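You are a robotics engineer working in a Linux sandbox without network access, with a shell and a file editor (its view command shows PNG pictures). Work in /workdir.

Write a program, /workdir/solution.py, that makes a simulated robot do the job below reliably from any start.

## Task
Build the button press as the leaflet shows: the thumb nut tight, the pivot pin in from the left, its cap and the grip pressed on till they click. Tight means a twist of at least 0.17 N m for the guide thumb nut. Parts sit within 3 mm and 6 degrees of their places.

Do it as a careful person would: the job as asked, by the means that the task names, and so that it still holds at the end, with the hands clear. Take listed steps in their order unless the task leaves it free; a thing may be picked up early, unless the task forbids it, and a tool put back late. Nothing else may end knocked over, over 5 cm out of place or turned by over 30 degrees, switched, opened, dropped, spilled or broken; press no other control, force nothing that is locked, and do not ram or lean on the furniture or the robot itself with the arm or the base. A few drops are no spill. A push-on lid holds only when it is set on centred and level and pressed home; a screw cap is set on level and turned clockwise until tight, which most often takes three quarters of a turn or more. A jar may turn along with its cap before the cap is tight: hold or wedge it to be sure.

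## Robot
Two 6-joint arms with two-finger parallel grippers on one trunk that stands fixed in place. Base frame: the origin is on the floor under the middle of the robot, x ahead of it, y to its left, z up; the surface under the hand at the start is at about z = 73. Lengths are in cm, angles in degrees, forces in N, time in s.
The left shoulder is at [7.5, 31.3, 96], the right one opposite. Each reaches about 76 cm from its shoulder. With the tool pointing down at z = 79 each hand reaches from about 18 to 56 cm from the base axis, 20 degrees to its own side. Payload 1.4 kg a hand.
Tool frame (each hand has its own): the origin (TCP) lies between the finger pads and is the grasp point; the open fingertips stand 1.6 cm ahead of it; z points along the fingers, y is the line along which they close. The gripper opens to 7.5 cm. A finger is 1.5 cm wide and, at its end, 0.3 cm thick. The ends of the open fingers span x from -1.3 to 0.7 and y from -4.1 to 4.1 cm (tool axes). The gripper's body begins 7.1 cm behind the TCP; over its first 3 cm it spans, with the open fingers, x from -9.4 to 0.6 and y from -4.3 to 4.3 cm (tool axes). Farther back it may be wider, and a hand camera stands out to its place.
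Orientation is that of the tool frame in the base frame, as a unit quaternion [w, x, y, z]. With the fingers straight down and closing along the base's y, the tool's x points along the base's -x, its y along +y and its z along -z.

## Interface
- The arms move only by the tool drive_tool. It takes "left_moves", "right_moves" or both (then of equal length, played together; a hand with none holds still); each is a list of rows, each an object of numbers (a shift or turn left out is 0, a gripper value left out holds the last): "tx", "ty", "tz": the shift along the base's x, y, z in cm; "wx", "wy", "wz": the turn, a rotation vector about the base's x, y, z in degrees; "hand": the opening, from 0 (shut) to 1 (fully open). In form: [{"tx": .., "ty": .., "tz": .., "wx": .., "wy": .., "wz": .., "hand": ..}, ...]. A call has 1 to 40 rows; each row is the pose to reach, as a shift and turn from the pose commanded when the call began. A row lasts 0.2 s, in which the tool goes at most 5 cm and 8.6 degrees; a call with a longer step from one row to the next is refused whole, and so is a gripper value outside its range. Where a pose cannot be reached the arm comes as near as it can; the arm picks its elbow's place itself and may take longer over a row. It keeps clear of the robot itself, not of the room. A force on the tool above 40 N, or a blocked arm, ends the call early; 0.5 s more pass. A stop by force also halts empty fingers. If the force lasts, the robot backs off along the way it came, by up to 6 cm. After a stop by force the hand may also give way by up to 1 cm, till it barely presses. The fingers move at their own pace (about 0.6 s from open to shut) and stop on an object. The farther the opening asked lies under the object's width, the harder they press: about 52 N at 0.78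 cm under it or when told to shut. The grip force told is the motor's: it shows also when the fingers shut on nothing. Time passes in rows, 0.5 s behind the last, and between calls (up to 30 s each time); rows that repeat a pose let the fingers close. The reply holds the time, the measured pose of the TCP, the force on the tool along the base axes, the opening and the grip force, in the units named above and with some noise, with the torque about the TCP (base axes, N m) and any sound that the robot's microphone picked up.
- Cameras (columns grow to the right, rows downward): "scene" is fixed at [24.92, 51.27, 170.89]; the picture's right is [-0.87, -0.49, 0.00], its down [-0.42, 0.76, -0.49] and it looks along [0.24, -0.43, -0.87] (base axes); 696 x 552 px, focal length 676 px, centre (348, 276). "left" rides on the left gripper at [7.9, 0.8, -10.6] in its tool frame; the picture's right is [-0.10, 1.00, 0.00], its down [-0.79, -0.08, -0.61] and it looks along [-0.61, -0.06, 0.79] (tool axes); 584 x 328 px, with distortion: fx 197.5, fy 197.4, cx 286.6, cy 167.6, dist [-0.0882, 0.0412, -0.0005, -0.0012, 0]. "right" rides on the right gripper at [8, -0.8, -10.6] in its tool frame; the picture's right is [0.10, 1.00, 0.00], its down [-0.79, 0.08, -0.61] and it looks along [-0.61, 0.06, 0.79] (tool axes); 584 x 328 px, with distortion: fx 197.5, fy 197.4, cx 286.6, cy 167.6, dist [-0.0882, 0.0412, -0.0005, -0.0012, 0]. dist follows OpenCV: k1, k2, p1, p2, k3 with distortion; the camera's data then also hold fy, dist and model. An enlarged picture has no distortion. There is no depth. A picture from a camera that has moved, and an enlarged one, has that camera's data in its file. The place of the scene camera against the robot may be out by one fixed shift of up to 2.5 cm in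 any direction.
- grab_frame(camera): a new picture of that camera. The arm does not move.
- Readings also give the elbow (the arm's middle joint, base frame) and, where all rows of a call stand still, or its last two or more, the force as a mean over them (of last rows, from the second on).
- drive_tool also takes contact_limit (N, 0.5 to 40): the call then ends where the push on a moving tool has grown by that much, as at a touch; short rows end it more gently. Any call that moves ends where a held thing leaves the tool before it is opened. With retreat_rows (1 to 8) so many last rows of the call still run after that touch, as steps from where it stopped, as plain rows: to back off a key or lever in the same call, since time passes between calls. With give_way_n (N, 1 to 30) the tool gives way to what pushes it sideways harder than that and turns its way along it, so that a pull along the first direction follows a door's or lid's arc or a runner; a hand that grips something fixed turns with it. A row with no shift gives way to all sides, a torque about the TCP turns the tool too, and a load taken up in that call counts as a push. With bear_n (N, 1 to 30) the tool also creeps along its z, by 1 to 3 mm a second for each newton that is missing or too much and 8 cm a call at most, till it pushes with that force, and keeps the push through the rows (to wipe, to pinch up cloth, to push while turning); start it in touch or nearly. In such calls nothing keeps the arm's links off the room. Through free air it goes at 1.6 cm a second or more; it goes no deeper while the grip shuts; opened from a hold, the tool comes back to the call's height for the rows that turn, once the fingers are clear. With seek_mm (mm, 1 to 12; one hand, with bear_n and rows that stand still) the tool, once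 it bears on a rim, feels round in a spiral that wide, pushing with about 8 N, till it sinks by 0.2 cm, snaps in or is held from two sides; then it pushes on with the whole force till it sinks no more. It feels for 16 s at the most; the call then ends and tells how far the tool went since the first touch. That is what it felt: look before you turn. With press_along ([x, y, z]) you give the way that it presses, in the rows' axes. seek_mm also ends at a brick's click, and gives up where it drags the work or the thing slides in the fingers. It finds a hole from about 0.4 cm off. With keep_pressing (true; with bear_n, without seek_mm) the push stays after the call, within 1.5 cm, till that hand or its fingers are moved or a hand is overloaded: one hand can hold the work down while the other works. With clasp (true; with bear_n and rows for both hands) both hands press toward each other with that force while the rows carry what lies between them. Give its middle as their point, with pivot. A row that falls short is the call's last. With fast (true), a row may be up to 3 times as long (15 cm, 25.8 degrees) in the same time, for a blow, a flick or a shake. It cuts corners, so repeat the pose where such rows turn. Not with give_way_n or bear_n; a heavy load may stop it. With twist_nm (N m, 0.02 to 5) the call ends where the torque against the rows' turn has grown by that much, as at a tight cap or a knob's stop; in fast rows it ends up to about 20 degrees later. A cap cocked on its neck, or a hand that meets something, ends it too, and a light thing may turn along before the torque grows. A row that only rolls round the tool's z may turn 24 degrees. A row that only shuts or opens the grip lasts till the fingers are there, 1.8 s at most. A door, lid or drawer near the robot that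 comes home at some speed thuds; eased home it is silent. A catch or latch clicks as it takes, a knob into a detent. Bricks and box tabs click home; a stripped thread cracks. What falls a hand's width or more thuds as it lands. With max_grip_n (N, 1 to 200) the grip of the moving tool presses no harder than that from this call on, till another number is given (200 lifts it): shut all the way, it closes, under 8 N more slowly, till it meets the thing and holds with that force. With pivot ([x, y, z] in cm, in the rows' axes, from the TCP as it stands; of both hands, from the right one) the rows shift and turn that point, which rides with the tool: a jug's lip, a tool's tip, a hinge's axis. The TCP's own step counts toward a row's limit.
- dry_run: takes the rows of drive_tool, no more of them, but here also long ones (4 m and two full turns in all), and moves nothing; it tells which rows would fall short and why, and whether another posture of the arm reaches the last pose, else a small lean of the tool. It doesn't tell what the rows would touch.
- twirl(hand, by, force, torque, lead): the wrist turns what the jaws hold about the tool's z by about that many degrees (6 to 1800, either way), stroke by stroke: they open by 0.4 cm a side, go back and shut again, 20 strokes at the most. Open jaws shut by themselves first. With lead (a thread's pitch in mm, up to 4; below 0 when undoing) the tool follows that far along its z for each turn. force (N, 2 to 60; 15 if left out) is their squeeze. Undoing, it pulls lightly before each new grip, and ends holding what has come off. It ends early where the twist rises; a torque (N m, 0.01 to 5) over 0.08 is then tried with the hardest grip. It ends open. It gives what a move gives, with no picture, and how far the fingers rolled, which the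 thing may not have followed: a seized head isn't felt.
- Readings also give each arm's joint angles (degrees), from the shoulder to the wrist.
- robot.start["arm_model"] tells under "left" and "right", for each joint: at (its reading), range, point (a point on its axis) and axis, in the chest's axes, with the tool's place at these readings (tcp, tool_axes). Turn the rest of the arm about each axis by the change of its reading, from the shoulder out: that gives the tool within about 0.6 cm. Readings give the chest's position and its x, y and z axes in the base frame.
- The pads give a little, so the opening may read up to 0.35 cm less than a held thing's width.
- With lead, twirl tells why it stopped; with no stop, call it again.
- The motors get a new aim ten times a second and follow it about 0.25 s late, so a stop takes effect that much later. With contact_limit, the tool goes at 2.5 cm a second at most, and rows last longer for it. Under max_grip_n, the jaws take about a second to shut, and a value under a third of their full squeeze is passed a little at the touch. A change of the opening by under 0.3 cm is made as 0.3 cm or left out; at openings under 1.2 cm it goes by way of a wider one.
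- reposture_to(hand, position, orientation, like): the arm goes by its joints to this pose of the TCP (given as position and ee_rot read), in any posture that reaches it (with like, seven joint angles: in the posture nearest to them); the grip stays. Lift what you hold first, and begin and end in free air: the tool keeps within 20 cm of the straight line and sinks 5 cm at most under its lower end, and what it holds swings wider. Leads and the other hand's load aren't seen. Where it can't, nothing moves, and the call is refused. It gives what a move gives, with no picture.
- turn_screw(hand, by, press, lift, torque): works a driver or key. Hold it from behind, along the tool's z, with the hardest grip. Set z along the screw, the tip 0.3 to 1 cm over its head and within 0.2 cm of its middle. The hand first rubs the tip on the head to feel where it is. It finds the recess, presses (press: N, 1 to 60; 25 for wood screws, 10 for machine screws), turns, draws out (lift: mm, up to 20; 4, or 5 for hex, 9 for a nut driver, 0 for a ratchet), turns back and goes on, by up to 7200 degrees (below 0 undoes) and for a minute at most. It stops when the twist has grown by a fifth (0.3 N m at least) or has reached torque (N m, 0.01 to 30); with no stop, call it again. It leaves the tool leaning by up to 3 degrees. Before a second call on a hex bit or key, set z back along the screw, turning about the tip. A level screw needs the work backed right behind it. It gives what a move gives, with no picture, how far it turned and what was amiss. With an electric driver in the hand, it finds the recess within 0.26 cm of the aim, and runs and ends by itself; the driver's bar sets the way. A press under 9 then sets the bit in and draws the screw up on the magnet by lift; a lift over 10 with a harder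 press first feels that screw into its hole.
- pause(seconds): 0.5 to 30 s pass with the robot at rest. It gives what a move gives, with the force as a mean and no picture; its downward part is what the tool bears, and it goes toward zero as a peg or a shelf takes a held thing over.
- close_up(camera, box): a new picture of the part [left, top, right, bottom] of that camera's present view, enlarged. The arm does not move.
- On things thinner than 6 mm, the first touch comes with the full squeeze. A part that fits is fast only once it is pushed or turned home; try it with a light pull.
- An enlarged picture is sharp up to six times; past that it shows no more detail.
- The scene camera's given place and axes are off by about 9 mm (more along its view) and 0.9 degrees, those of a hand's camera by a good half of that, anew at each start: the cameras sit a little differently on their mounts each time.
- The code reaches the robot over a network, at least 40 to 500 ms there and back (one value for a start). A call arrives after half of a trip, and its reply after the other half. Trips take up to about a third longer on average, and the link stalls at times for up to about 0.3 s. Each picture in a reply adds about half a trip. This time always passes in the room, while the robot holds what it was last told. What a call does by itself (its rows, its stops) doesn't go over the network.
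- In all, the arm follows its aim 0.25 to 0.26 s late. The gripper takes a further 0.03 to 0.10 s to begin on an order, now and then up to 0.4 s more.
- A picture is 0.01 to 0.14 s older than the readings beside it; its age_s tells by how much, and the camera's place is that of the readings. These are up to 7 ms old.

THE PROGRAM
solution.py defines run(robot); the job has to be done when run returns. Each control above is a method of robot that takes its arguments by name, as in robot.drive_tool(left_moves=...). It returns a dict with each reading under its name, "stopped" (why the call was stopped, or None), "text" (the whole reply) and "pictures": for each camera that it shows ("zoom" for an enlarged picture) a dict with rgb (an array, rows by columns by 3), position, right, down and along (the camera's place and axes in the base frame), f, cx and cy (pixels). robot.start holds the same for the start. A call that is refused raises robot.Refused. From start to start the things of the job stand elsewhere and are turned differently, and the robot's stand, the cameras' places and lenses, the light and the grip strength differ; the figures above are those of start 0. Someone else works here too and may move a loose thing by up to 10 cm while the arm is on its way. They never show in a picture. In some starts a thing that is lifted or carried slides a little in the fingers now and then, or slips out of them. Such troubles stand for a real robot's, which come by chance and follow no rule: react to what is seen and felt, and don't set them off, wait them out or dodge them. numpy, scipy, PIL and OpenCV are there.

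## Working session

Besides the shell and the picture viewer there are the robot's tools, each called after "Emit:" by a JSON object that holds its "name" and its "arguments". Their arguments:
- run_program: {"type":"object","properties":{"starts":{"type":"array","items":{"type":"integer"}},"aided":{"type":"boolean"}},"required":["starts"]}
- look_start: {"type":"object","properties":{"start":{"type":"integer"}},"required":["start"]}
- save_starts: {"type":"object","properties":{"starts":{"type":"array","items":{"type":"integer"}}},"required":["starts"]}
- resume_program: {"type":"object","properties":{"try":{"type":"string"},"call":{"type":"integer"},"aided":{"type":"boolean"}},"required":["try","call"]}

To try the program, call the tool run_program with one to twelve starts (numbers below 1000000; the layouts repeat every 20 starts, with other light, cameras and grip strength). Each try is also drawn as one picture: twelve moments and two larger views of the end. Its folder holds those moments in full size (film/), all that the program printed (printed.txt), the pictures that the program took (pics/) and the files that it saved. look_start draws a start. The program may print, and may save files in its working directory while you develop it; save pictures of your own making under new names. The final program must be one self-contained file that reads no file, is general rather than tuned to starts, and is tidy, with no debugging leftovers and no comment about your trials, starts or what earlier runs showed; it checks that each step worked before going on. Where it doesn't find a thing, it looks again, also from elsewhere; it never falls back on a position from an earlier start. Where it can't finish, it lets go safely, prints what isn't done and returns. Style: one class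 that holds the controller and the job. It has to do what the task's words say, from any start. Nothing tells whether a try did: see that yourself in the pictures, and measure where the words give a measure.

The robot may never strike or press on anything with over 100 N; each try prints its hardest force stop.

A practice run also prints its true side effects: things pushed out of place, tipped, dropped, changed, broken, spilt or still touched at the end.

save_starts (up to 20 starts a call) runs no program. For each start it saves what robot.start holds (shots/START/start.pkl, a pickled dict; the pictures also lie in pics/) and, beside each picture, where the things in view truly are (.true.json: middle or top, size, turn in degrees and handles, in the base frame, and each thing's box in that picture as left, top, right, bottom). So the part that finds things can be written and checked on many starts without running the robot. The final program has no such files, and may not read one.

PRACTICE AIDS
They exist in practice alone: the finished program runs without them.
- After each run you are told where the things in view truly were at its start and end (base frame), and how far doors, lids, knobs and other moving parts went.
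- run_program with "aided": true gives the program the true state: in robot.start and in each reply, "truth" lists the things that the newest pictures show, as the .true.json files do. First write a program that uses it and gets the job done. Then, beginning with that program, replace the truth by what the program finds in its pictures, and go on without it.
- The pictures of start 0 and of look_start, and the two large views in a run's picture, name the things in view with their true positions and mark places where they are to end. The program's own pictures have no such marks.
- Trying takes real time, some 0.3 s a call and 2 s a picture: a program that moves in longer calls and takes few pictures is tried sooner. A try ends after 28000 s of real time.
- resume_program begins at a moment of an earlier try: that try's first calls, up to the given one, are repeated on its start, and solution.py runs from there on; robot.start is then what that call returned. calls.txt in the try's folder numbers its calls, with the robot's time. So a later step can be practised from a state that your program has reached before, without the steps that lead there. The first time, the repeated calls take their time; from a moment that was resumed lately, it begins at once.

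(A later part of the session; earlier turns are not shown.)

Emit:
{"name": "run_program", "arguments": {"starts": [596,565,463,400,410,502,489,573,437,559,594,404], "aided": false}}

```text
start 596: the program ran to its end; ended at 6804 s after 2801 calls; force stops 0; side effects: none; picture: runs/090_start596/film.png
truly, at the start (base frame, cm): press frame middle [55.1, -12.9, 85.1], turned -2.0 degrees; lower die middle [51.3, 4.0, 76.4], turned -94.0 degrees; guide bush middle [50.9, 24.2, 74.8], turned 82.0 degrees; return spring middle [36.5, 13.7, 74.2], turned -118.0 degrees; press ram middle [38.2, 28.6, 78.0], turned -142.0 degrees; press lever middle [34.6, -31.0, 74.0], turned -6.0 degrees; pivot pin middle [51.8, 9.5, 77.0], turned -94.0 degrees; edge guide middle [27.6, -13.2, 74.1], turned 139.0 degrees; pivot cap middle [37.8, -13.0, 73.8], turned 56.0 degrees; lever grip middle [30.7, -46.8, 74.4], turned 118.0 degrees; guide thumb nut middle [47.7, -42.8, 73.9], turned 169.0 degrees; die block middle [51.8, 9.5, 74.6], turned -94.0 degrees; leaflet middle [71.0, 21.1, 86.3], turned -86.0 degrees
truly, at the end (base frame, cm): press frame middle [47.1, -13.5, 85.1], turned -88.0 degrees; lower die middle [42.7, -12.0, 78.9], turned 29.0 degrees; guide bush middle [50.9, 24.2, 74.8], turned 82.0 degrees; return spring middle [36.5, 13.7, 74.2], turned -118.0 degrees; press ram middle [38.2, 28.6, 78.0], turned -142.0 degrees; press lever middle [39.0, -39.7, 74.0], turned 28.0 degrees; pivot pin middle [51.6, 9.5, 77.0], turned -95.0 degrees; edge guide middle [27.6, -13.2, 74.1], turned 139.0 degrees; pivot cap middle [59.4, -39.7, 73.8], turned 14.0 degrees; lever grip middle [30.7, -46.8, 74.4], turned 118.0 degrees; guide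 thumb nut middle [47.7, -42.8, 73.9], turned 169.0 degrees
Trying again, as the grip is nowhere to be seen
Trying again, as the grip is nowhere to be seen
Trying again, as the grip is nowhere to be seen
Trying again, as the grip is nowhere to be seen
Trying again, as the guide is nowhere to be seen
Trying again, as the guide is nowhere to be seen
Trying again, as the guide is nowhere to be seen
Trying again, as the guide is nowhere to be seen
Trying again, as there was no way to turn the guide over
Stopped, as there was no way to turn the guide over
Not done: guide, nut, bush, spring, ram, lever, pin, cap, grip

start 565: the program ran to its end; ended at 2071 s after 1169 calls; force stops 0; side effects: none; picture: runs/090_start565/film.png
truly, at the start (base frame, cm): press frame middle [63.6, -10.0, 85.1], turned -15.0 degrees; lower die middle [61.2, 9.7, 76.4], turned -84.0 degrees; guide bush middle [33.8, 4.1, 74.8], turned -1.0 degrees; return spring middle [36.3, 32.0, 74.2], turned 33.0 degrees; press ram middle [46.9, 33.1, 78.0], turned -10.0 degrees; press lever middle [42.7, -19.4, 74.0], turned -5.0 degrees; pivot pin middle [60.6, 15.1, 77.0], turned -84.0 degrees; edge guide middle [52.9, -29.7, 74.1], turned -59.0 degrees; pivot cap middle [35.1, -29.2, 73.8], turned 150.0 degrees; lever grip middle [38.6, -41.7, 74.4], turned -132.0 degrees; guide thumb nut middle [43.2, -34.5, 73.9], turned -172.0 degrees; pink coat button middle [61.2, 58.2, 74.2], turned 146.0 degrees
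truly, at the end (base frame, cm): press frame middle [47.6, -11.4, 85.1], turned -86.0 degrees; lower die middle [43.3, -9.9, 78.9], turned -151.0 degrees; guide bush middle [43.2, -9.9, 89.5], turned -166.0 degrees; return spring middle [43.1, -9.9, 92.5], turned -10.0 degrees; press ram middle [43.2, -9.9, 89.7], turned -55.0 degrees; press lever middle [41.3, -10.0, 95.7], turned -86.0 degrees; pivot pin middle [48.8, -9.4, 95.7], turned 4.0 degrees; edge guide middle [43.7, -16.2, 79.8], turned -86.0 degrees; pivot cap middle [49.0, -12.3, 95.7], turned 4.0 degrees; lever grip middle [32.3, -10.7, 95.6], turned 96.0 degrees; guide thumb nut middle [43.8, -16.5, 80.2], turned -144.0 degrees
Trying again, as the bush slipped out of the right hand
The press is built.

start 463: the program ran to its end; ended at 1613 s after 955 calls; force stops 0; side effects: none; picture: runs/090_start463/film.png
truly, at the start (base frame, cm): press frame middle [49.3, -12.7, 85.1], turned -87.0 degrees; lower die middle [45.3, 7.1, 76.4], turned -87.0 degrees; guide bush middle [34.0, 21.4, 74.8], turned -100.0 degrees; return spring middle [29.9, -4.2, 74.2], turned 41.0 degrees; press ram middle [52.9, 21.7, 78.0], turned 144.0 degrees; press lever middle [34.8, -25.6, 74.0], turned -2.0 degrees; pivot pin middle [45.1, 12.6, 77.0], turned -87.0 degrees; edge guide middle [39.9, -54.3, 74.1], turned -12.0 degrees; pivot cap middle [49.3, -30.1, 73.8], turned 38.0 degrees; lever grip middle [56.9, -38.7, 74.4], turned 19.0 degrees; guide thumb nut middle [32.7, -42.9, 73.9], turned -13.0 degrees; pink coat button middle [56.2, 48.2, 74.2], turned 146.0 degrees; blue coat button middle [56.3, 52.5, 74.2], turned -82.0 degrees; black coat button middle [60.5, 48.1,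 74.2], turned 12.0 degrees; teal coat button middle [60.3, 52.4, 74.2], turned -28.0 degrees; die block middle [45.1, 12.6, 74.6], turned -87.0 degrees
truly, at the end (base frame, cm): press frame middle [49.3, -12.7, 85.1], turned -87.0 degrees; lower die middle [45.0, -11.2, 78.9], turned 26.0 degrees; guide bush middle [45.0, -11.2, 89.5], turned -146.0 degrees; return spring middle [45.0, -11.1, 92.5], turned -13.0 degrees; press ram middle [44.9, -11.1, 89.7], turned 107.0 degrees; press lever middle [43.0, -11.4, 95.7], turned -87.0 degrees; pivot pin middle [50.5, -10.8, 95.7], turned 3.0 degrees; edge guide middle [45.2, -17.5, 79.8], turned -87.0 degrees; lever grip middle [34.0, -11.8, 95.6], turned -100.0 degrees; guide thumb nut middle [45.3, -17.8, 80.2], turned 31.0 degrees
Trying again, as the pin sticks
The press is built.

start 400: the program ran to its end; ended at 1697 s after 1018 calls; force stops 0; side effects: none; picture: runs/090_start400/film.png
truly, at the start (base frame, cm): press frame middle [53.7, 4.1, 85.1], turned -170.0 degrees; lower die middle [50.7, 23.6, 76.4], turned -101.0 degrees; guide bush middle [65.9, 26.4, 74.8], turned -135.0 degrees; return spring middle [32.4, 13.0, 74.2], turned -112.0 degrees; press ram middle [35.1, 36.2, 78.0], turned 2.0 degrees; press lever middle [40.7, -22.8, 74.0], turned -1.0 degrees; pivot pin middle [51.8, 29.0, 77.0], turned -101.0 degrees; edge guide middle [58.5, -18.9, 74.1], turned -127.0 degrees; pivot cap middle [46.7, -23.6, 73.8], turned -147.0 degrees; lever grip middle [43.1, -39.2, 74.4], turned 68.0 degrees; guide thumb nut middle [49.5, -29.1, 73.9], turned 0.0 degrees; torn waist middle [39.0, -71.0, 74.7], turned -90.0 degrees; die block middle [51.8, 29.0, 74.6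], turned -101.0 degrees; new waist middle [50.0, -71.0, 74.7], turned -90.0 degrees
truly, at the end (base frame, cm): press frame middle [46.3, -5.7, 85.1], turned -83.0 degrees; lower die middle [41.8, -4.5, 78.9], turned -145.0 degrees; guide bush middle [41.8, -4.4, 89.5], turned -158.0 degrees; return spring middle [41.8, -4.4, 92.5], turned -153.0 degrees; press ram middle [41.7, -4.4, 89.7], turned -72.0 degrees; press lever middle [39.9, -4.8, 95.7], turned -82.0 degrees; edge guide middle [42.6, -10.7, 79.8], turned -83.0 degrees; pivot cap middle [47.7, -6.6, 95.7], turned -173.0 degrees; lever grip middle [31.0, -6.0, 95.6], turned -125.0 degrees; guide thumb nut middle [42.7, -11.0, 80.2], turned 29.0 degrees
The press is built.

start 410: the program ran to its end; ended at 1751 s after 1017 calls; force stops 0; side effects: none; picture: runs/090_start410/film.png
truly, at the start (base frame, cm): press frame middle [60.0, -12.8, 85.1], turned -9.0 degrees; lower die middle [55.7, 10.9, 76.4], turned -82.0 degrees; guide bush middle [39.9, 30.4, 74.8], turned 153.0 degrees; return spring middle [42.3, 12.7, 74.2], turned 146.0 degrees; press ram middle [32.1, 29.3, 78.0], turned -123.0 degrees; press lever middle [34.5, -27.6, 74.0], turned 0.0 degrees; pivot pin middle [54.9, 16.4, 77.0], turned -82.0 degrees; edge guide middle [42.1, -13.2, 74.1], turned -92.0 degrees; pivot cap middle [31.7, -5.8, 73.8], turned -27.0 degrees; lever grip middle [45.9, -31.4, 74.4], turned -54.0 degrees; guide thumb nut middle [40.9, -22.7, 73.9], turned 36.0 degrees; die block middle [54.9, 16.4, 74.6], turned -82.0 degrees
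truly, at the end (base frame, cm): press frame middle [49.3, -8.8, 85.1], turned -85.0 degrees; lower die middle [44.9, -7.4, 78.9], turned -76.0 degrees; guide bush middle [44.9, -7.5, 89.5], turned 128.0 degrees; return spring middle [44.8, -7.5, 92.5], turned 107.0 degrees; press ram middle [44.8, -7.5, 89.7], turned -168.0 degrees; press lever middle [42.9, -7.7, 95.7], turned -85.0 degrees; pivot pin middle [50.4, -6.8, 95.7], turned 5.0 degrees; edge guide middle [45.4, -13.7, 79.8], turned -85.0 degrees; pivot cap middle [50.7, -9.8, 95.7], turned 5.0 degrees; lever grip middle [34.0, -8.4, 95.6], turned -86.0 degrees; guide thumb nut middle [45.5, -14.0, 80.2], turned 60.0 degrees
The press is built.

start 502: the program ran to its end; ended at 1801 s after 852 calls; force stops 0; side effects: none; picture: runs/090_start502/film.png
truly, at the start (base frame, cm): press frame middle [55.3, -4.8, 85.1], turned -90.0 degrees; lower die middle [60.2, 15.4, 76.4], turned -63.0 degrees; guide bush middle [36.0, 6.5, 74.8], turned -124.0 degrees; return spring middle [46.9, 12.0, 74.2], turned -127.0 degrees; press ram middle [37.9, 29.9, 78.0], turned -144.0 degrees; press lever middle [43.3, -29.5, 74.0], turned 17.0 degrees; pivot pin middle [57.7, 20.2, 77.0], turned -63.0 degrees; edge guide middle [33.1, -31.0, 74.1], turned 118.0 degrees; pivot cap middle [65.2, -19.9, 73.8], turned -95.0 degrees; lever grip middle [56.0, -34.9, 74.4], turned 178.0 degrees; guide thumb nut middle [50.7, -23.4, 73.9], turned -113.0 degrees; die block middle [57.7, 20.2, 74.6], turned -63.0 degrees
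truly, at the end (base frame, cm): press frame middle [46.8, -5.5, 85.1], turned -86.0 degrees; lower die middle [42.4, -3.9, 78.9], turned 96.0 degrees; guide bush middle [42.3, -3.9, 89.5], turned -44.0 degrees; return spring middle [42.4, -3.9, 92.5], turned -131.0 degrees; press ram middle [42.3, -3.9, 89.7], turned 174.0 degrees; press lever middle [40.4, -4.2, 95.7], turned -86.0 degrees; pivot pin middle [48.0, -3.5, 95.7], turned 4.0 degrees; edge guide middle [42.7, -10.3, 79.8], turned -86.0 degrees; pivot cap middle [48.1, -6.5, 95.7], turned -176.0 degrees; lever grip middle [31.5, -4.7, 95.6], turned -88.0 degrees; guide thumb nut middle [42.8, -10.6, 80.2], turned -100.0 degrees
The press is built.

start 489: the program ran to its end; ended at 4164 s after 1454 calls; force stops 0; side effects: none; picture: runs/090_start489/film.png
truly, at the start (base frame, cm): press frame middle [62.0, -15.2, 85.1], turned -19.0 degrees; lower die middle [51.5, 6.7, 76.4], turned -73.0 degrees; guide bush middle [36.7, 31.6, 74.8], turned -108.0 degrees; return spring middle [37.0, 15.2, 74.2], turned -69.0 degrees; press ram middle [32.7, 25.1, 78.0], turned -40.0 degrees; press lever middle [37.0, -31.6, 74.0], turned -13.0 degrees; pivot pin middle [49.8, 12.0, 77.0], turned -73.0 degrees; edge guide middle [61.1, -42.3, 74.1], turned -95.0 degrees; pivot cap middle [44.8, -9.8, 73.8], turned 96.0 degrees; lever grip middle [53.1, -51.1, 74.4], turned 3.0 degrees; guide thumb nut middle [56.3, -33.6, 73.9], turned 155.0 degrees; die block middle [49.8, 12.0, 74.6], turned -73.0 degrees; torn waist middle [39.0, -81.0, 74.7], turned -90.0 degrees
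truly, at the end (base frame, cm): press frame middle [46.8, -10.7, 85.1], turned -84.0 degrees; lower die middle [42.4, -9.5, 78.9], turned 34.0 degrees; guide bush middle [36.7, 31.6, 74.8], turned -108.0 degrees; return spring middle [37.0, 15.2, 74.2], turned -69.0 degrees; press ram middle [32.7, 25.1, 78.0], turned -40.0 degrees; press lever middle [41.6, -42.8, 74.0], turned 11.0 degrees; pivot pin middle [49.8, 12.0, 77.0], turned -73.0 degrees; edge guide middle [56.8, -37.4, 74.1], turned -84.0 degrees; pivot cap middle [35.6, -27.9, 73.8], turned -177.0 degrees; lever grip middle [53.1, -51.1, 74.4], turned 3.0 degrees; guide thumb nut middle [56.1, -31.2, 74.3], turned -174.0 degrees
Trying again, as the guide slipped out of the right hand
Trying again, as the guide is nowhere to be seen
Trying again, as the guide is nowhere to be seen
Trying again, as the guide is nowhere to be seen
Trying again, as the guide is nowhere to be seen
Stopped, as the guide is nowhere to be seen
Not done: guide, nut, bush, spring, ram, lever, pin, cap, grip

start 573: the program ran to its end; ended at 2044 s after 1125 calls; force stops 0; side effects: none; picture: runs/090_start573/film.png
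truly, at the start (base frame, cm): press frame middle [66.9, -31.0, 85.1], turned -81.0 degrees; lower die middle [51.6, 8.4, 76.4], turned -67.0 degrees; guide bush middle [36.2, 33.5, 74.8], turned -135.0 degrees; return spring middle [37.9, 28.0, 74.2], turned -30.0 degrees; press ram middle [44.1, 28.5, 78.0], turned 171.0 degrees; press lever middle [38.0, -26.7, 74.0], turned -1.0 degrees; pivot pin middle [49.5, 13.5, 77.0], turned -67.0 degrees; edge guide middle [38.3, -5.3, 74.1], turned -66.0 degrees; pivot cap middle [43.6, -33.0, 73.8], turned 122.0 degrees; lever grip middle [44.2, -42.3, 74.4], turned 168.0 degrees; guide thumb nut middle [29.7, -38.6, 73.9], turned 57.0 degrees; pink coat button middle [56.2, 53.2, 74.2], turned 146.0 degrees; blue coat button middle [56.3, 57.5, 74.2], turned -82.0 degrees; black coat button middle [60.5, 53.1, 74.2], turned 12.0 degrees; die block middle [49.5, 13.5, 74.6], turned -67.0 degrees; teal coat button middle [60.3, 57.4, 74.2], turned -28.0 degrees
truly, at the end (base frame, cm): press frame middle [48.0, -9.3, 85.1], turned -83.0 degrees; lower die middle [43.5, -8.1, 78.9], turned 63.0 degrees; guide bush middle [43.5, -8.0, 89.5], turned -160.0 degrees; return spring middle [43.5, -8.0, 92.5], turned -59.0 degrees; press ram middle [43.5, -8.0, 89.7], turned 123.0 degrees; press lever middle [41.5, -8.3, 95.7], turned -83.0 degrees; pivot pin middle [49.0, -7.3, 95.7], turned 7.0 degrees; edge guide middle [44.4, -14.3, 79.8], turned -83.0 degrees; pivot cap middle [49.4, -10.2, 95.7], turned 7.0 degrees; lever grip middle [32.6, -9.5, 95.6], turned -83.0 degrees; guide thumb nut middle [44.4, -14.6, 80.2], turned 107.0 degrees
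Trying again, as the left hand was stopped on its way
Trying again, as the left hand was stopped on its way
The press is built.

start 437: the program ran to its end; ended at 1842 s after 1047 calls; force stops 0; side effects: none; picture: runs/090_start437/film.png
truly, at the start (base frame, cm): press frame middle [46.9, -14.5, 85.1], turned 179.0 degrees; lower die middle [50.1, 7.4, 76.4], turned -98.0 degrees; guide bush middle [29.4, -17.5, 74.8], turned -23.0 degrees; return spring middle [58.7, -0.2, 74.2], turned -152.0 degrees; press ram middle [43.1, 24.6, 78.0], turned 123.0 degrees; press lever middle [30.1, -39.1, 74.0], turned -28.0 degrees; pivot pin middle [50.9, 12.9, 77.0], turned -98.0 degrees; edge guide middle [42.3, -54.4, 74.1], turned -64.0 degrees; pivot cap middle [32.9, -23.1, 73.8], turned 143.0 degrees; lever grip middle [53.5, -41.7, 74.4], turned 109.0 degrees; guide thumb nut middle [45.8, -47.0, 73.9], turned -127.0 degrees; die block middle [50.9, 12.9, 74.6], turned -98.0 degrees
truly, at the end (base frame, cm): press frame middle [48.0, -10.2, 85.1], turned -86.0 degrees; lower die middle [43.6, -8.7, 78.9], turned 16.0 degrees; guide bush middle [43.5, -8.7, 89.5], turned -71.0 degrees; return spring middle [43.6, -8.7, 92.5], turned 154.0 degrees; press ram middle [43.5, -8.7, 89.7], turned 88.0 degrees; press lever middle [41.6, -8.9, 95.7], turned -86.0 degrees; pivot pin middle [49.1, -8.2, 95.7], turned 4.0 degrees; edge guide middle [44.0, -15.0, 79.8], turned -87.0 degrees; pivot cap middle [49.3, -11.2, 95.7], turned 4.0 degrees; lever grip middle [32.6, -9.5, 95.6], turned -87.0 degrees; guide thumb nut middle [44.1, -15.3, 80.2], turned -83.0 degrees
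The press is built.

start 559: the program ran to its end; ended at 2229 s after 1086 calls; force stops 0; side effects: none; picture: runs/090_start559/film.png
truly, at the start (base frame, cm): press frame middle [41.7, -12.4, 85.1], turned 168.0 degrees; lower die middle [61.4, 9.6, 76.4], turned -81.0 degrees; guide bush middle [39.7, 4.0, 74.8], turned -93.0 degrees; return spring middle [34.8, 3.8, 74.2], turned 170.0 degrees; press ram middle [40.5, 27.2, 78.0], turned -113.0 degrees; press lever middle [41.2, -38.8, 74.0], turned 21.0 degrees; pivot pin middle [60.5, 15.0, 77.0], turned -81.0 degrees; edge guide middle [69.0, -23.4, 74.1], turned -55.0 degrees; pivot cap middle [51.3, -32.2, 73.8], turned -121.0 degrees; lever grip middle [53.2, -45.6, 74.4], turned 103.0 degrees; guide thumb nut middle [59.7, -33.7, 73.9], turned 80.0 degrees; pink coat button middle [61.2, 48.2, 74.2], turned 146.0 degrees; blue coat button middle [61.3, 52.5, 74.2], turned -82.0 degrees
truly, at the end (base frame, cm): press frame middle [47.9, -8.6, 85.1], turned -86.0 degrees; lower die middle [43.5, -7.1, 78.9], turned 28.0 degrees; guide bush middle [43.5, -7.1, 89.5], turned -109.0 degrees; return spring middle [43.4, -7.0, 92.5], turned 132.0 degrees; press ram middle [43.4, -7.1, 89.7], turned -159.0 degrees; press lever middle [41.5, -7.2, 95.7], turned -86.0 degrees; pivot pin middle [49.1, -6.7, 95.7], turned 4.0 degrees; edge guide middle [43.9, -13.5, 79.8], turned -86.0 degrees; pivot cap middle [49.2, -9.7, 95.7], turned -176.0 degrees; lever grip middle [32.5, -7.8, 95.6], turned -87.0 degrees; guide thumb nut middle [43.9, -13.8, 80.2], turned 133.0 degrees
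The press is built.

start 594: the program ran to its end; ended at 2408 s after 1356 calls; force stops 0; side effects: none; picture: runs/090_start594/film.png
truly, at the start (base frame, cm): press frame middle [39.9, -15.8, 85.1], turned 90.0 degrees; lower die middle [56.9, 1.6, 76.4], turned -69.0 degrees; guide bush middle [30.8, 3.9, 74.8], turned 50.0 degrees; return spring middle [58.7, -20.1, 74.2], turned -87.0 degrees; press ram middle [46.0, 15.4, 78.0], turned 76.0 degrees; press lever middle [32.2, -38.7, 74.0], turned -23.0 degrees; pivot pin middle [54.9, 6.8, 77.0], turned -69.0 degrees; edge guide middle [42.8, -52.5, 74.1], turned 37.0 degrees; pivot cap middle [44.7, -32.0, 73.8], turned 20.0 degrees; lever grip middle [58.6, -60.3, 74.4], turned 104.0 degrees; guide thumb nut middle [61.8, -33.5, 73.9], turned 48.0 degrees; die block middle [54.9, 6.8, 74.6], turned -69.0 degrees
truly, at the end (base frame, cm): press frame middle [45.9, -14.9, 85.1], turned -90.0 degrees; lower die middle [41.6, -13.1, 78.9], turned 56.0 degrees; guide bush middle [41.6, -13.2, 89.5], turned -9.0 degrees; return spring middle [41.5, -13.1, 92.5], turned -92.0 degrees; press ram middle [41.6, -13.2, 89.7], turned 48.0 degrees; press lever middle [39.6, -13.1, 95.7], turned -89.0 degrees; pivot pin middle [47.2, -12.9, 95.7], turned -180.0 degrees; edge guide middle [41.6, -19.4, 79.8], turned -90.0 degrees; pivot cap middle [47.2, -15.9, 95.7], turned -180.0 degrees; lever grip middle [30.6, -13.3, 95.6], turned 92.0 degrees; guide thumb nut middle [41.7, -19.7, 80.2], turned 104.0 degrees
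Trying again, as the grip is beside its place
Trying again, as the left hand was stopped on its way
Trying again, as the left hand was stopped on its way
Trying again, as the left hand was stopped on its way
Trying again, as the left hand was stopped on its way
The press is built.

start 404: the program ran to its end; ended at 1829 s after 1080 calls; force stops 0; side effects: none; picture: runs/090_start404/film.png
truly, at the start (base frame, cm): press frame middle [52.7, -7.7, 85.1], turned 168.0 degrees; lower die middle [55.6, 12.5, 76.4], turned -73.0 degrees; guide bush middle [37.9, 23.2, 74.8], turned -123.0 degrees; return spring middle [35.0, 4.1, 74.2], turned -68.0 degrees; press ram middle [67.5, 24.3, 78.0], turned -103.0 degrees; press lever middle [36.9, -27.3, 74.0], turned 2.0 degrees; pivot pin middle [53.9, 17.8, 77.0], turned -73.0 degrees; edge guide middle [72.0, -46.7, 74.1], turned 36.0 degrees; pivot cap middle [54.9, -26.8, 73.8], turned 25.0 degrees; lever grip middle [58.3, -35.4, 74.4], turned -27.0 degrees; guide thumb nut middle [45.7, -26.8, 73.9], turned -115.0 degrees
truly, at the end (base frame, cm): press frame middle [45.6, -8.5, 85.1], turned -90.0 degrees; lower die middle [41.3, -6.7, 78.9], turned 72.0 degrees; guide bush middle [41.3, -6.7, 89.5], turned -129.0 degrees; return spring middle [41.2, -6.7, 92.5], turned 72.0 degrees; press ram middle [41.3, -6.7, 89.7], turned -139.0 degrees; press lever middle [39.4, -6.8, 95.7], turned -90.0 degrees; pivot pin middle [46.9, -6.7, 95.7], turned 0.0 degrees; edge guide middle [41.3, -13.0, 79.8], turned -90.0 degrees; pivot cap middle [46.9, -9.6, 95.7], turned 0.0 degrees; lever grip middle [30.4, -6.9, 95.6], turned -95.0 degrees; guide thumb nut middle [41.4, -13.3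, 80.2], turned 172.0 degrees
The press is built.
```

```bash
cd /workdir; ls runs/090_start596 runs/090_start489; ls runs/090_start596/pics | wc -l; ls runs/090_start489/pics | wc -l; head -c 1500 runs/090_start596/calls.txt; cat src/e_find.py
```

```text
runs/090_start489:
calls.txt
film
film.png
pics
printed.txt
solution.py

runs/090_start596:
calls.txt
film
film.png
pics
printed.txt
solution.py
4952
2428
1 5.2 s drive_tool
2 9.9 s drive_tool
3 10.2 s close_up
4 16.9 s close_up
5 18.9 s close_up
6 21.0 s close_up
7 25.7 s drive_tool
8 26.0 s close_up
9 26.5 s close_up
10 31.6 s drive_tool
11 31.9 s close_up
12 38.7 s drive_tool
13 39.1 s close_up
14 42.8 s drive_tool
15 43.1 s close_up
16 48.5 s drive_tool
17 48.8 s close_up
18 54.0 s drive_tool
19 59.2 s drive_tool
20 59.5 s close_up
21 60.0 s close_up
22 65.9 s drive_tool
23 66.2 s close_up
24 71.3 s drive_tool
25 71.6 s close_up
26 74.6 s drive_tool
27 74.9 s close_up
28 77.1 s drive_tool
29 77.5 s close_up
30 83.7 s drive_tool
31 84.0 s close_up
32 85.6 s close_up
33 86.4 s close_up
34 88.1 s close_up
35 88.6 s close_up
36 89.1 s close_up
37 90.2 s close_up
38 91.4 s close_up
39 92.6 s close_up
40 94.7 s close_up
41 96.9 s close_up
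42 100.3 s close_up
43 102.4 s close_up
44 104.2 s close_up
45 107.4 s close_up
46 108.6 s close_up
47 115.6 s drive_tool
48 115.9 s close_up
49 116.4 s close_up
50 117.5 s close_up
51 118.0 s close_up
52 118.7 s close_up
53 119.4 s close_up
54 121.7 s close_up
55 123.3 s close_up
56 125.2 s close_up
57 127.2 s close_up
58 128.8 s close_up
59 130.9 s close_up
60 132.7 s close_up
61 133.9 s close_up
62 136.0 s close_up
63 137.4 s close_up
64 138.7 s close_up
65 140.0 s close_up
66 141.6 s close_up
67 143.1 s close_up
68 145.1 s close_up
69 146.6 s close_up
70 148.4 s close_up
71 150.2 s close_up
72 151.9 s close_up
73 154.3 s close_up
74 155.9 s close_up
75 158.1 s close_up
76 159.7 s close_up
77
    # ------------------------------------------------------------ finding things

    def overviews(self, near=None, height=1):
        """Whole views of the table, that high over it: the scene camera's, then the hands' of what has been seen the least."""
        area = WORK_AREA + height * Z
        unseen = np.ones(len(area)) if near is None else np.exp(-nearest(area, near) / 12)
        view = self.look('scene')
        for _ in range(8):
            yield view
            solids = self.cover(view['name'], [*self.loose, *([] if view['name'] == 'scene' else ['arms'])])['solids']
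            unseen = unseen * np.where(self.open_to(view, area, solids), .03, 1)
            solids, choices = self.cover('scene', [*self.loose, *self.seated, 'arms'])['solids'], []
            for point in self.random.choice(area, 14, p=unseen / unseen.sum()):
                hand = 'left' if point[1] > self.random.normal() * 12 else 'right'
                for q in self.viewpoints(hand, point, (28, 42), 300, ['arm'])[:6]:
                    guess = dict(self.lens_of(hand), camera=forward(hand, q) @ self.mount(hand))
                    choices.append((unseen @ self.open_to(guess, area, solids), hand, q))
            if choices:
                _, hand, q = max(choices, key=lambda choice: choice[0])
                self.clear_of(hand, q)
                self.travel(hand, q, FULL_GAP)
                view = self.look(hand)

    def lens_of(self, name):
        lens = self.lens[name]
        return dict(name=name, f=lens['f'], centre=np.array([lens['cx'], lens['cy']]), size=np.array(lens['rgb'].shape[1::-1]))

    @staticmethod
    def open_to(view, points, solids):
        """Which points a view shows well."""
        eye = view['camera'][:3, 3]
        good = in_view(view, points, 25) & (np.linalg.norm(points - eye, axis=1) < view['f'] / 4.2)
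        if view['name'] in SIDE:
            good &= project(view, points)[:, 1] < .62 * view['size'][1]
        good[good] = ~hidden(points[good], eye, solids, 1.5)
        return good

    def patches(self, view, tint, height):
        """The middles of the largest patches of a tint that a view shows, taken to be that high over the table."""
        mask = cv2.morphologyEx(np.uint8(tints(view['rgb'], view['white'])[tint]), cv2.MORPH_OPEN, np.ones((5, 5)))
        _, _, stats, middles = cv2.connectedComponentsWithStats(mask)
        points = on_level(view, middles[1 + np.argsort(-stats[1:, 4])], self.level() + height)
        return points[on_table(points)]

    def spot_frame(self, view):
        """The frame's pose as a view shows it and a closer view of it, or None. Its size there tells how far off it is."""
        lean = 3 if view['name'] in SIDE else .7
        view, trust = self.covered(view, 'frame', *self.seated), trust_of(3, 3, 3, lean, lean, 6)
        for centre in self.patches(view, 'green', 9)[:2]:
            centres = on_level(view, project(view, centre), centre[2] + np.array([[-6], [-3], [0], [3], [6]]))
            poses = pose(turn(2, np.arange(0, 360, 8)), centres[:, None] - 9 * Z) @ shift(-1.5, -5.5, 0)
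            match = search(FRAME_SHAPE, poses.reshape(-1, 4, 4), view, 6, trust, (0, 4, 8), tries=12)
            near = self.covered(self.look(view['name'], apply(match.pose, (1, 4, 10)), 18), 'frame', *self.seated)
            ray = match.pose[:3, 3] - near['camera'][:3, 3]
            match = search(FRAME_SHAPE, shift(np.outer([0, -.02, .02], ray)) @ match.pose, near, 1, trust, (0, 4, 8), cell=3)
            shown, whole = (np.bincount(edges[:, 2] > ARM[2][0], minlength=2) for edges in (
                outline(FRAME_SHAPE, match.pose, near), outline(FRAME_SHAPE, match.pose, dict(near, cover=NOTHING), -999)))
            if match.score > LIKELY and (shown > whole * [.3, .5]).all():  # its base or its top alone may match wrongly
                return match.pose, near

    def find_frame(self):
        likely = [*HOME[:2], TABLE] if self.frame_anchor is None else apply(self.frame(), FRAME_MIDDLE)
        for view in self.overviews([likely], 13):
            T, near = self.spot_frame(view) or (None, None)
            if T is None:
                continue
            if self.frame_anchor is None:
                self.frame_anchor = pose(turn(2, heading(T[:3, 0])), [*T[:2, 3], TABLE])
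            else:
                self.unsettle_frame(2, 5, T)
            if self.see_frame(near, 2., T):
                return
        raise Trouble('the frame is nowhere to be seen')

    def fixtures_in(self, view):
        """The large things beyond the work that a view shows, such as the leaflet's stand, as tall boxes."""
        xs, ys = np.arange(58., 96), np.arange(-84., 84)
        grid = np.stack([*np.meshgrid(xs, ys), np.full((len(ys), len(xs)), self.level())], -1)
        busy = cv2.remap(clutter(view, .5 * scale_of(view)), np.float32(project(view, grid)), None, cv2.INTER_LINEAR) > BUSY
        busy &= ~hidden(grid.reshape(-1, 3), view['camera'][:3, 3], self.cover(view['name'])['solids'], 2.).reshape(busy.shape)
        busy = cv2.morphologyEx(np.uint8(busy), cv2.MORPH_CLOSE, np.ones((3, 3)))
        _, labels, stats, _ = cv2.connectedComponentsWithStats(cv2.morphologyEx(busy, cv2.MORPH_OPEN, np.ones((4, 4))))
        strips = ((stats[:, 4] > 140)[labels] & (labels > 0)).reshape(-1, 6, len(xs)).any(1)
        fronts = grey_opening(np.where(strips.any(1), xs[strips.argmax(1)], 120), 3)
        return [box_of((x - 1, 130), (y - 1.5, y + 6.5), (TABLE, TABLE + 27)) for x, y in zip(fronts, ys[::6]) if x < 120]

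    def see_surroundings(self):
        """Finds the table's front edge and the large things on it."""
        view, edge = self.covered(self.look('scene')), join(wire([(0, -60, 0), (0, 45, 0)], 1.))
        lines = [fit(edge, shift(x, 0, self.level()), view, trust_of(1, .01, .01, .01, .01, 1), (3, 2, 1)) for x in range(18, 33)]
        self.front = max([18] + [line.pose[0, 3] for line in lines if line.score > .4])
        self.fixtures = self.fixtures_in(view)

    def hints(self, view, near):
        """Points at which a view shows something small and unknown: the plainest first, or the nearest to some points."""
        view, scale = self.covered(view, *([] if near is None else ['frame'])), scale_of(view)
        busy = clutter(view, .7 * scale)
        peaks = np.argwhere((busy == cv2.dilate(busy, np.ones((int(2.5 * scale) | 1,) * 2))) & (busy > BUSY))
        points = on_level(view, peaks[:, ::-1], self.level() + 1)
        depth = -distance(points, self.fixtures_in(view))
        rank = -busy[tuple(peaks.T)] if near is None else nearest(points, near) / 100
        order = np.argsort((depth > 0) + rank)
        sharp = np.linalg.norm(points - view['camera'][:3, 3], axis=1) < view['f'] / 3.6
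        likely = on_table(points, 0 if near is None else 6) & (depth < 7) & sharp & (points[:, 0] > self.front)
        points = points[order][likely[order]]
        return points[~hidden(points, view['camera'][:3, 3], view['cover']['solids'], .5)]

    def ground(self, view, point):
        """The height of what a thing rests on where a view shows the point."""
        for x, y, (_, top) in (ARM, PLATE, WOOD):
            local = apply(inverse(self.frame()), on_level(view, project(view, point), self.level() + top + 1))
            if x[0] < local[0] < x[1] and y[0] < local[1] < y[1] and view['camera'][2, 3] > self.level() + top + 1:
                return self.level() + top
        return self.level()

    def match_at(self, name, view, point, rests):
        """The worth and the pose of the best match of a part that rests in one of these ways where a view shows the point."""
        part, middle, fits = PARTS[name], middle_of(name), []
        for rest in rests:
            centre = on_level(view, project(view, point), apply(rest, middle)[2])
            yaws = [0] if is_round(name, rest) else np.arange(0, 180 if name == 'block' else 360, 12 - size_of(name) // 3)
            poses = shift(centre * [1, 1, 0]) @ pose(turn(2, yaws)) @ rest
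            trust = level_trust(rest, 1, .01 if len(yaws) == 1 else 8)
            match = search(part.shape, poses, view, .5 * size_of(name) + 1, trust, middle, True, 3, 3 if len(yaws) == 1 else 6)
            swings = [[swung(match.pose, core_of(name).mean(0), half + a) for a in (0, -4, 4)]
                      for half in (0, 180) if len(yaws) > 1 and match.score > .3]
            matches = [match] + [search(part.shape, swing, view, 1.5, trust, middle, True) for swing in swings]
            fits += [(self.worth(name, match, view) * self.credit(name, match, view), levelled(rest, match.pose))
                     for match in matches]
        return max(fits, key=lambda found: found[0])

    def credit(self, name, match, view):
        """How far a new match is believed: less if it is much hidden, stands in a pattern or borrows the frame's edges."""
        part, T = PARTS[name], match.pose
        if match.score < .3:
            return 0.
        whole = len(outline(part.shape, T, dict(view, cover=NOTHING), -999))
        if name in IN_BLOCK and T[2, 2] > .9:
            return min(1, 2 * match.count / whole)
        crowd = crowding(view, apply(T, corners_of(part.boxes)), self.level())
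        borrowed = shared_edges(view, part.shape, T, FRAME_SHAPE, self.frame())
        return min(1, 1.25 * match.count / whole) * min(1, 1.15 - 2.5 * crowd) * min(1, 1.1 - borrowed)

    def worth(self, name, match, view):
        """A match's score: less if its colour is wrong or it sticks in the frame, more for the coil, which never fits closely."""
        core = apply(match.pose, core_of(name))
        tint = max(tint_share(view, core, TINT.get(name, 'grey')), .5 * tint_share(view, core, 'grey') * (name == 'cap'))
        inside = distance(apply(match.pose, [box.pose[:3, 3] for box in PARTS[name].boxes] + [(0, -15, 1)] * (name == 'lever')),
                          boxes_at(self.frame(), FRAME_BOXES)).min() < 0
        return match.score * min(1, tint / .6, match.count / 40, 1 - .5 * inside) * (1.25 if name == 'spring' else 1)

    def identify(self, camera, points, rests, on_frame=False):
        """Looks closely at points and takes note of the things there; rests tells how each that is sought may rest."""
        eye, found = self.camera(camera)[:3, 3], []
        for point in points:
            sure = {name: T for name, (worth, T) in self.sort_out(found).items() if worth > SURE}
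            if len(sure) == len(rests):
                break
            if any(hidden(point[None], eye, moved(T, PARTS[name].shape)['solids'], .6)[0] for name, T in sure.items()):
                continue
            near = self.covered(self.look(camera, point, 12 if {'lever', 'block'} & set(rests) - set(sure) else 8))
            column, row = project(near, point).astype(int)
            reach = int(3.5 * near['f'] / np.linalg.norm(point - eye))
            shown = tints(near['rgb'][max(row - reach, 0):row + reach, max(column - reach, 0):column + reach], near['white'])
            ground = shift(0, 0, self.ground(near, point) if on_frame else self.level())
            found += [(*self.match_at(name, near, point, ground @ rests[name]), name) for name in rests
                      if shown[TINT.get(name, 'grey')].sum() > .02 * reach ** 2]
        for name, (worth, self.loose[name]) in self.sort_out(found).items():
            if name != 'block' and (on_frame or camera in SIDE or worth < .55):
                self.unsure.append(name)
                self.faint.add(name)

    def sort_out(self, found):
        """Of matches (worth, pose, name), the best likely one of each thing such that no two overlap."""
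        chosen, taken = {}, [box for name, T in self.loose.items() if name != 'block' for box in boxes_at(T, PARTS[name].boxes)]
        for worth, T, name in sorted(found, key=lambda entry: -entry[0] * size_of(entry[2]) ** .15):
            refuted = any(other == name and np.linalg.norm(point - T[:3, 3]) < 1.5 for other, point in self.refuted)
            if (worth > LIKELY and name not in chosen and not refuted and T[0, 3] > self.front
                    and distance(apply(T, core_of(name)), taken).min() > .1):
                chosen[name] = worth, T
                taken += boxes_at(T, PARTS[name].boxes)
        return chosen

    def missing(self):
        known = [*self.loose, *self.seated, *(name for name, _ in self.held.values())]
        return [name for name in PARTS if name not in known]

    def whereabouts(self, any_way):
        """Where the missing things were last seen, if they may lie in any way."""
        return [self.last_seen.get(name, WORK_AREA.mean(0)) for name in self.missing()] if any_way else None

    def seek(self, view, near=None):
        """Takes note of the missing things that a view shows: as they are laid out, or lying in any way near some points."""
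        camera, eye = view['name'], view['camera'][:3, 3]
        if 'block' in self.missing():
            points = self.patches(view, 'yellow', 2)
            points = points[~hidden(points, eye, self.cover(camera)['solids'], .5)]
            self.identify(camera, points[:5], dict(block=RESTS['block'][:1]))
        standing = {name: [shift(0, 0, rise)] for name, rise in IN_BLOCK.items() if name in self.missing()}
        if standing and 'block' in self.loose:
            holes = apply(self.loose['block'], BLOCK_HOLES)
            self.identify(camera, holes[in_view(view, holes)], standing)
        rests = {name: RESTS[name][:1 if near is None else None] for name in self.missing()
                 if name != 'block' and (near is not None or name not in IN_BLOCK)}
        if rests:
            self.identify(camera, self.hints(view, near)[:20 + 3 * len(rests)], rests, near is not None)

    def shows(self, view, name):
        """Whether a loose thing's place is open to a view."""
        points = apply(self.loose[name], core_of(name))
        points = points[points[:, 2] >= np.median(points[:, 2])]
        solids = self.cover(view['name'], [name, 'block', *IN_BLOCK])['solids']
        return (in_view(view, points, 10) & ~hidden(points, view['camera'][:3, 3], solids, .8)).mean() > .8

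    def glance(self, view):
        """Checks the loose things that a view shows, and forgets those that are gone."""
        for name in [name for name in self.loose if self.shows(view, name)]:
            T = self.loose[name]
            seen = self.see_loose(name, T, self.look(view['name'], apply(T, middle_of(name)), 3 + .6 * size_of(name)), 1.5)
            if seen is not None:
                self.loose[name] = levelled(T, seen)
            elif name not in self.faint:
                self.forget(name)

    def forget(self, name):
        """Takes note that a thing is not where it was."""
        self.last_seen[name] = apply(self.place_of(name), middle_of(name))
        self.held = {hand: load for hand, load in self.held.items() if load[0] != name}
        self.fast.discard(name)
        self.focus_on(None)
        for places in (self.loose, self.seated):
            places.pop(name, None)

    def refute(self, name):
        """Takes note that what looked like a part is something else."""
        self.refuted.append((name, self.loose.pop(name)[:3, 3]))

    def doubt(self, name):
        """Has a loose part looked for anew; not at the same place, if it was never plainly seen there."""
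        (self.refute if name in self.faint else self.forget)(name)

    def check_frame(self):
        """Makes sure of the frame's place, and finds it anew if it has been moved."""
        if not self.see_frame(self.look('scene', apply(self.frame(), (1, 4, 10)), 18), 2.):
            self.find_frame()

    def survey(self):
        """Makes sure of the places of the frame and of all loose things."""
        self.park_both()
        self.check_frame()
        self.glance(self.look('scene'))
        for name in set(self.missing()) & set(self.last_seen) & self.tried:
            if np.linalg.norm(self.last_seen[name] - apply(self.frame() @ PARTS[name].seat, middle_of(name))) < 5:
                self.seated[name] = PARTS[name].seat
                with suppress(Lost):
                    self.see_seated(name)
                self.park_both()
        for any_way in (False, True)[set(self.missing()) <= set(self.last_seen):]:
            for view in self.overviews(self.whereabouts(any_way)) if self.missing() else ():
                self.seek(view, self.whereabouts(any_way))
                if view['name'] == 'scene' and not any_way and set(self.missing()) & set(ALIKE):
                    self.unsure += [name for name in ALIKE if name in self.loose and name not in self.unsure]
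                while self.unsure:
                    self.inspect_loose(self.unsure.pop(), any_way)
                if not self.missing():
                    break
        self.refuted = []
        if self.missing():
            raise Trouble(f'the {self.missing()[0]} is nowhere to be seen')

    def view_from_near(self, point, marks, without, anew, across=(0, 0, 0)):
        """Puts a hand where its camera sees a point, and most marks, obliquely from near, and from elsewhere if anew.

        It rather looks across that direction than along it."""
        solids, choices = self.cover('scene', [*without, 'arms'])['solids'], []
        for distances, hand in product(((17, 32), (30, 48)), SIDE):
            for q in self.viewpoints(hand, point, distances, 700, ['arm'])[:50] if len(choices) < 20 or distances[0] < 20 else ():
                eye = (forward(hand, q) @ self.mount(hand))[:3, 3]
                cost = 4 * hidden(marks, eye, solids, .4).mean() + abs(angle(eye - point, Z) - 50) / 50
                cost += np.linalg.norm(eye - point) / 20 + .6 * anew * (angle(eye - point, self.camera(hand)[:3, 3] - point) < 25)
                cost += 4 * abs(unit(eye - point) @ across) + np.abs(q - self.joints(hand)).max() / 200
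                choices.append((cost + self.random.random() / 5, hand, q))
        if not choices:
            raise Trouble('there is no room to look from near')
        _, hand, q = min(choices, key=lambda choice: choice[0])
        self.clear_of(hand, q)
        self.travel(hand, q, FULL_GAP)
        return hand

    def match_from_near(self, name, any_way, anew):
        """The worth, pose and name of what a near view shows at a part's place: itself or a missing one of like size."""
        T = self.loose[name]
        point = apply(T, middle_of(name))
        hand = self.view_from_near(point, apply(T, core_of(name))[::3], [name], anew)
        view = self.covered(self.look(hand, point, 3.5 + .6 * size_of(name)), name)
        ground = shift(0, 0, self.ground(view, point))
        rests = {other: list(ground @ RESTS[other][:None if any_way else 1]) for other in ALIKE
                 if other in self.missing() and name in ALIKE}
        as_found = [shift(point * [-1, -1, 0]) @ T] * (not any_way or name in IN_BLOCK)
        rests[name] = as_found + list(ground @ RESTS[name]) * any_way
        return max(((*self.match_at(other, view, point, rests[other]), other) for other in rests), key=lambda found: found[0])

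    def inspect_loose(self, name, any_way):
        """Makes sure from near that a part is there and which way up it lies; an unclear view is followed by another."""
        try:
            worth, seen, best = self.match_from_near(name, any_way, False)
            if .5 * LIKELY < worth < LIKELY:
                worth, seen, best = self.match_from_near(name, any_way, True)
        except Trouble:
            return self.refute(name)
        if worth < LIKELY or best != name:
            self.refute(name)
        if worth > LIKELY:
            self.loose[best] = seen
```

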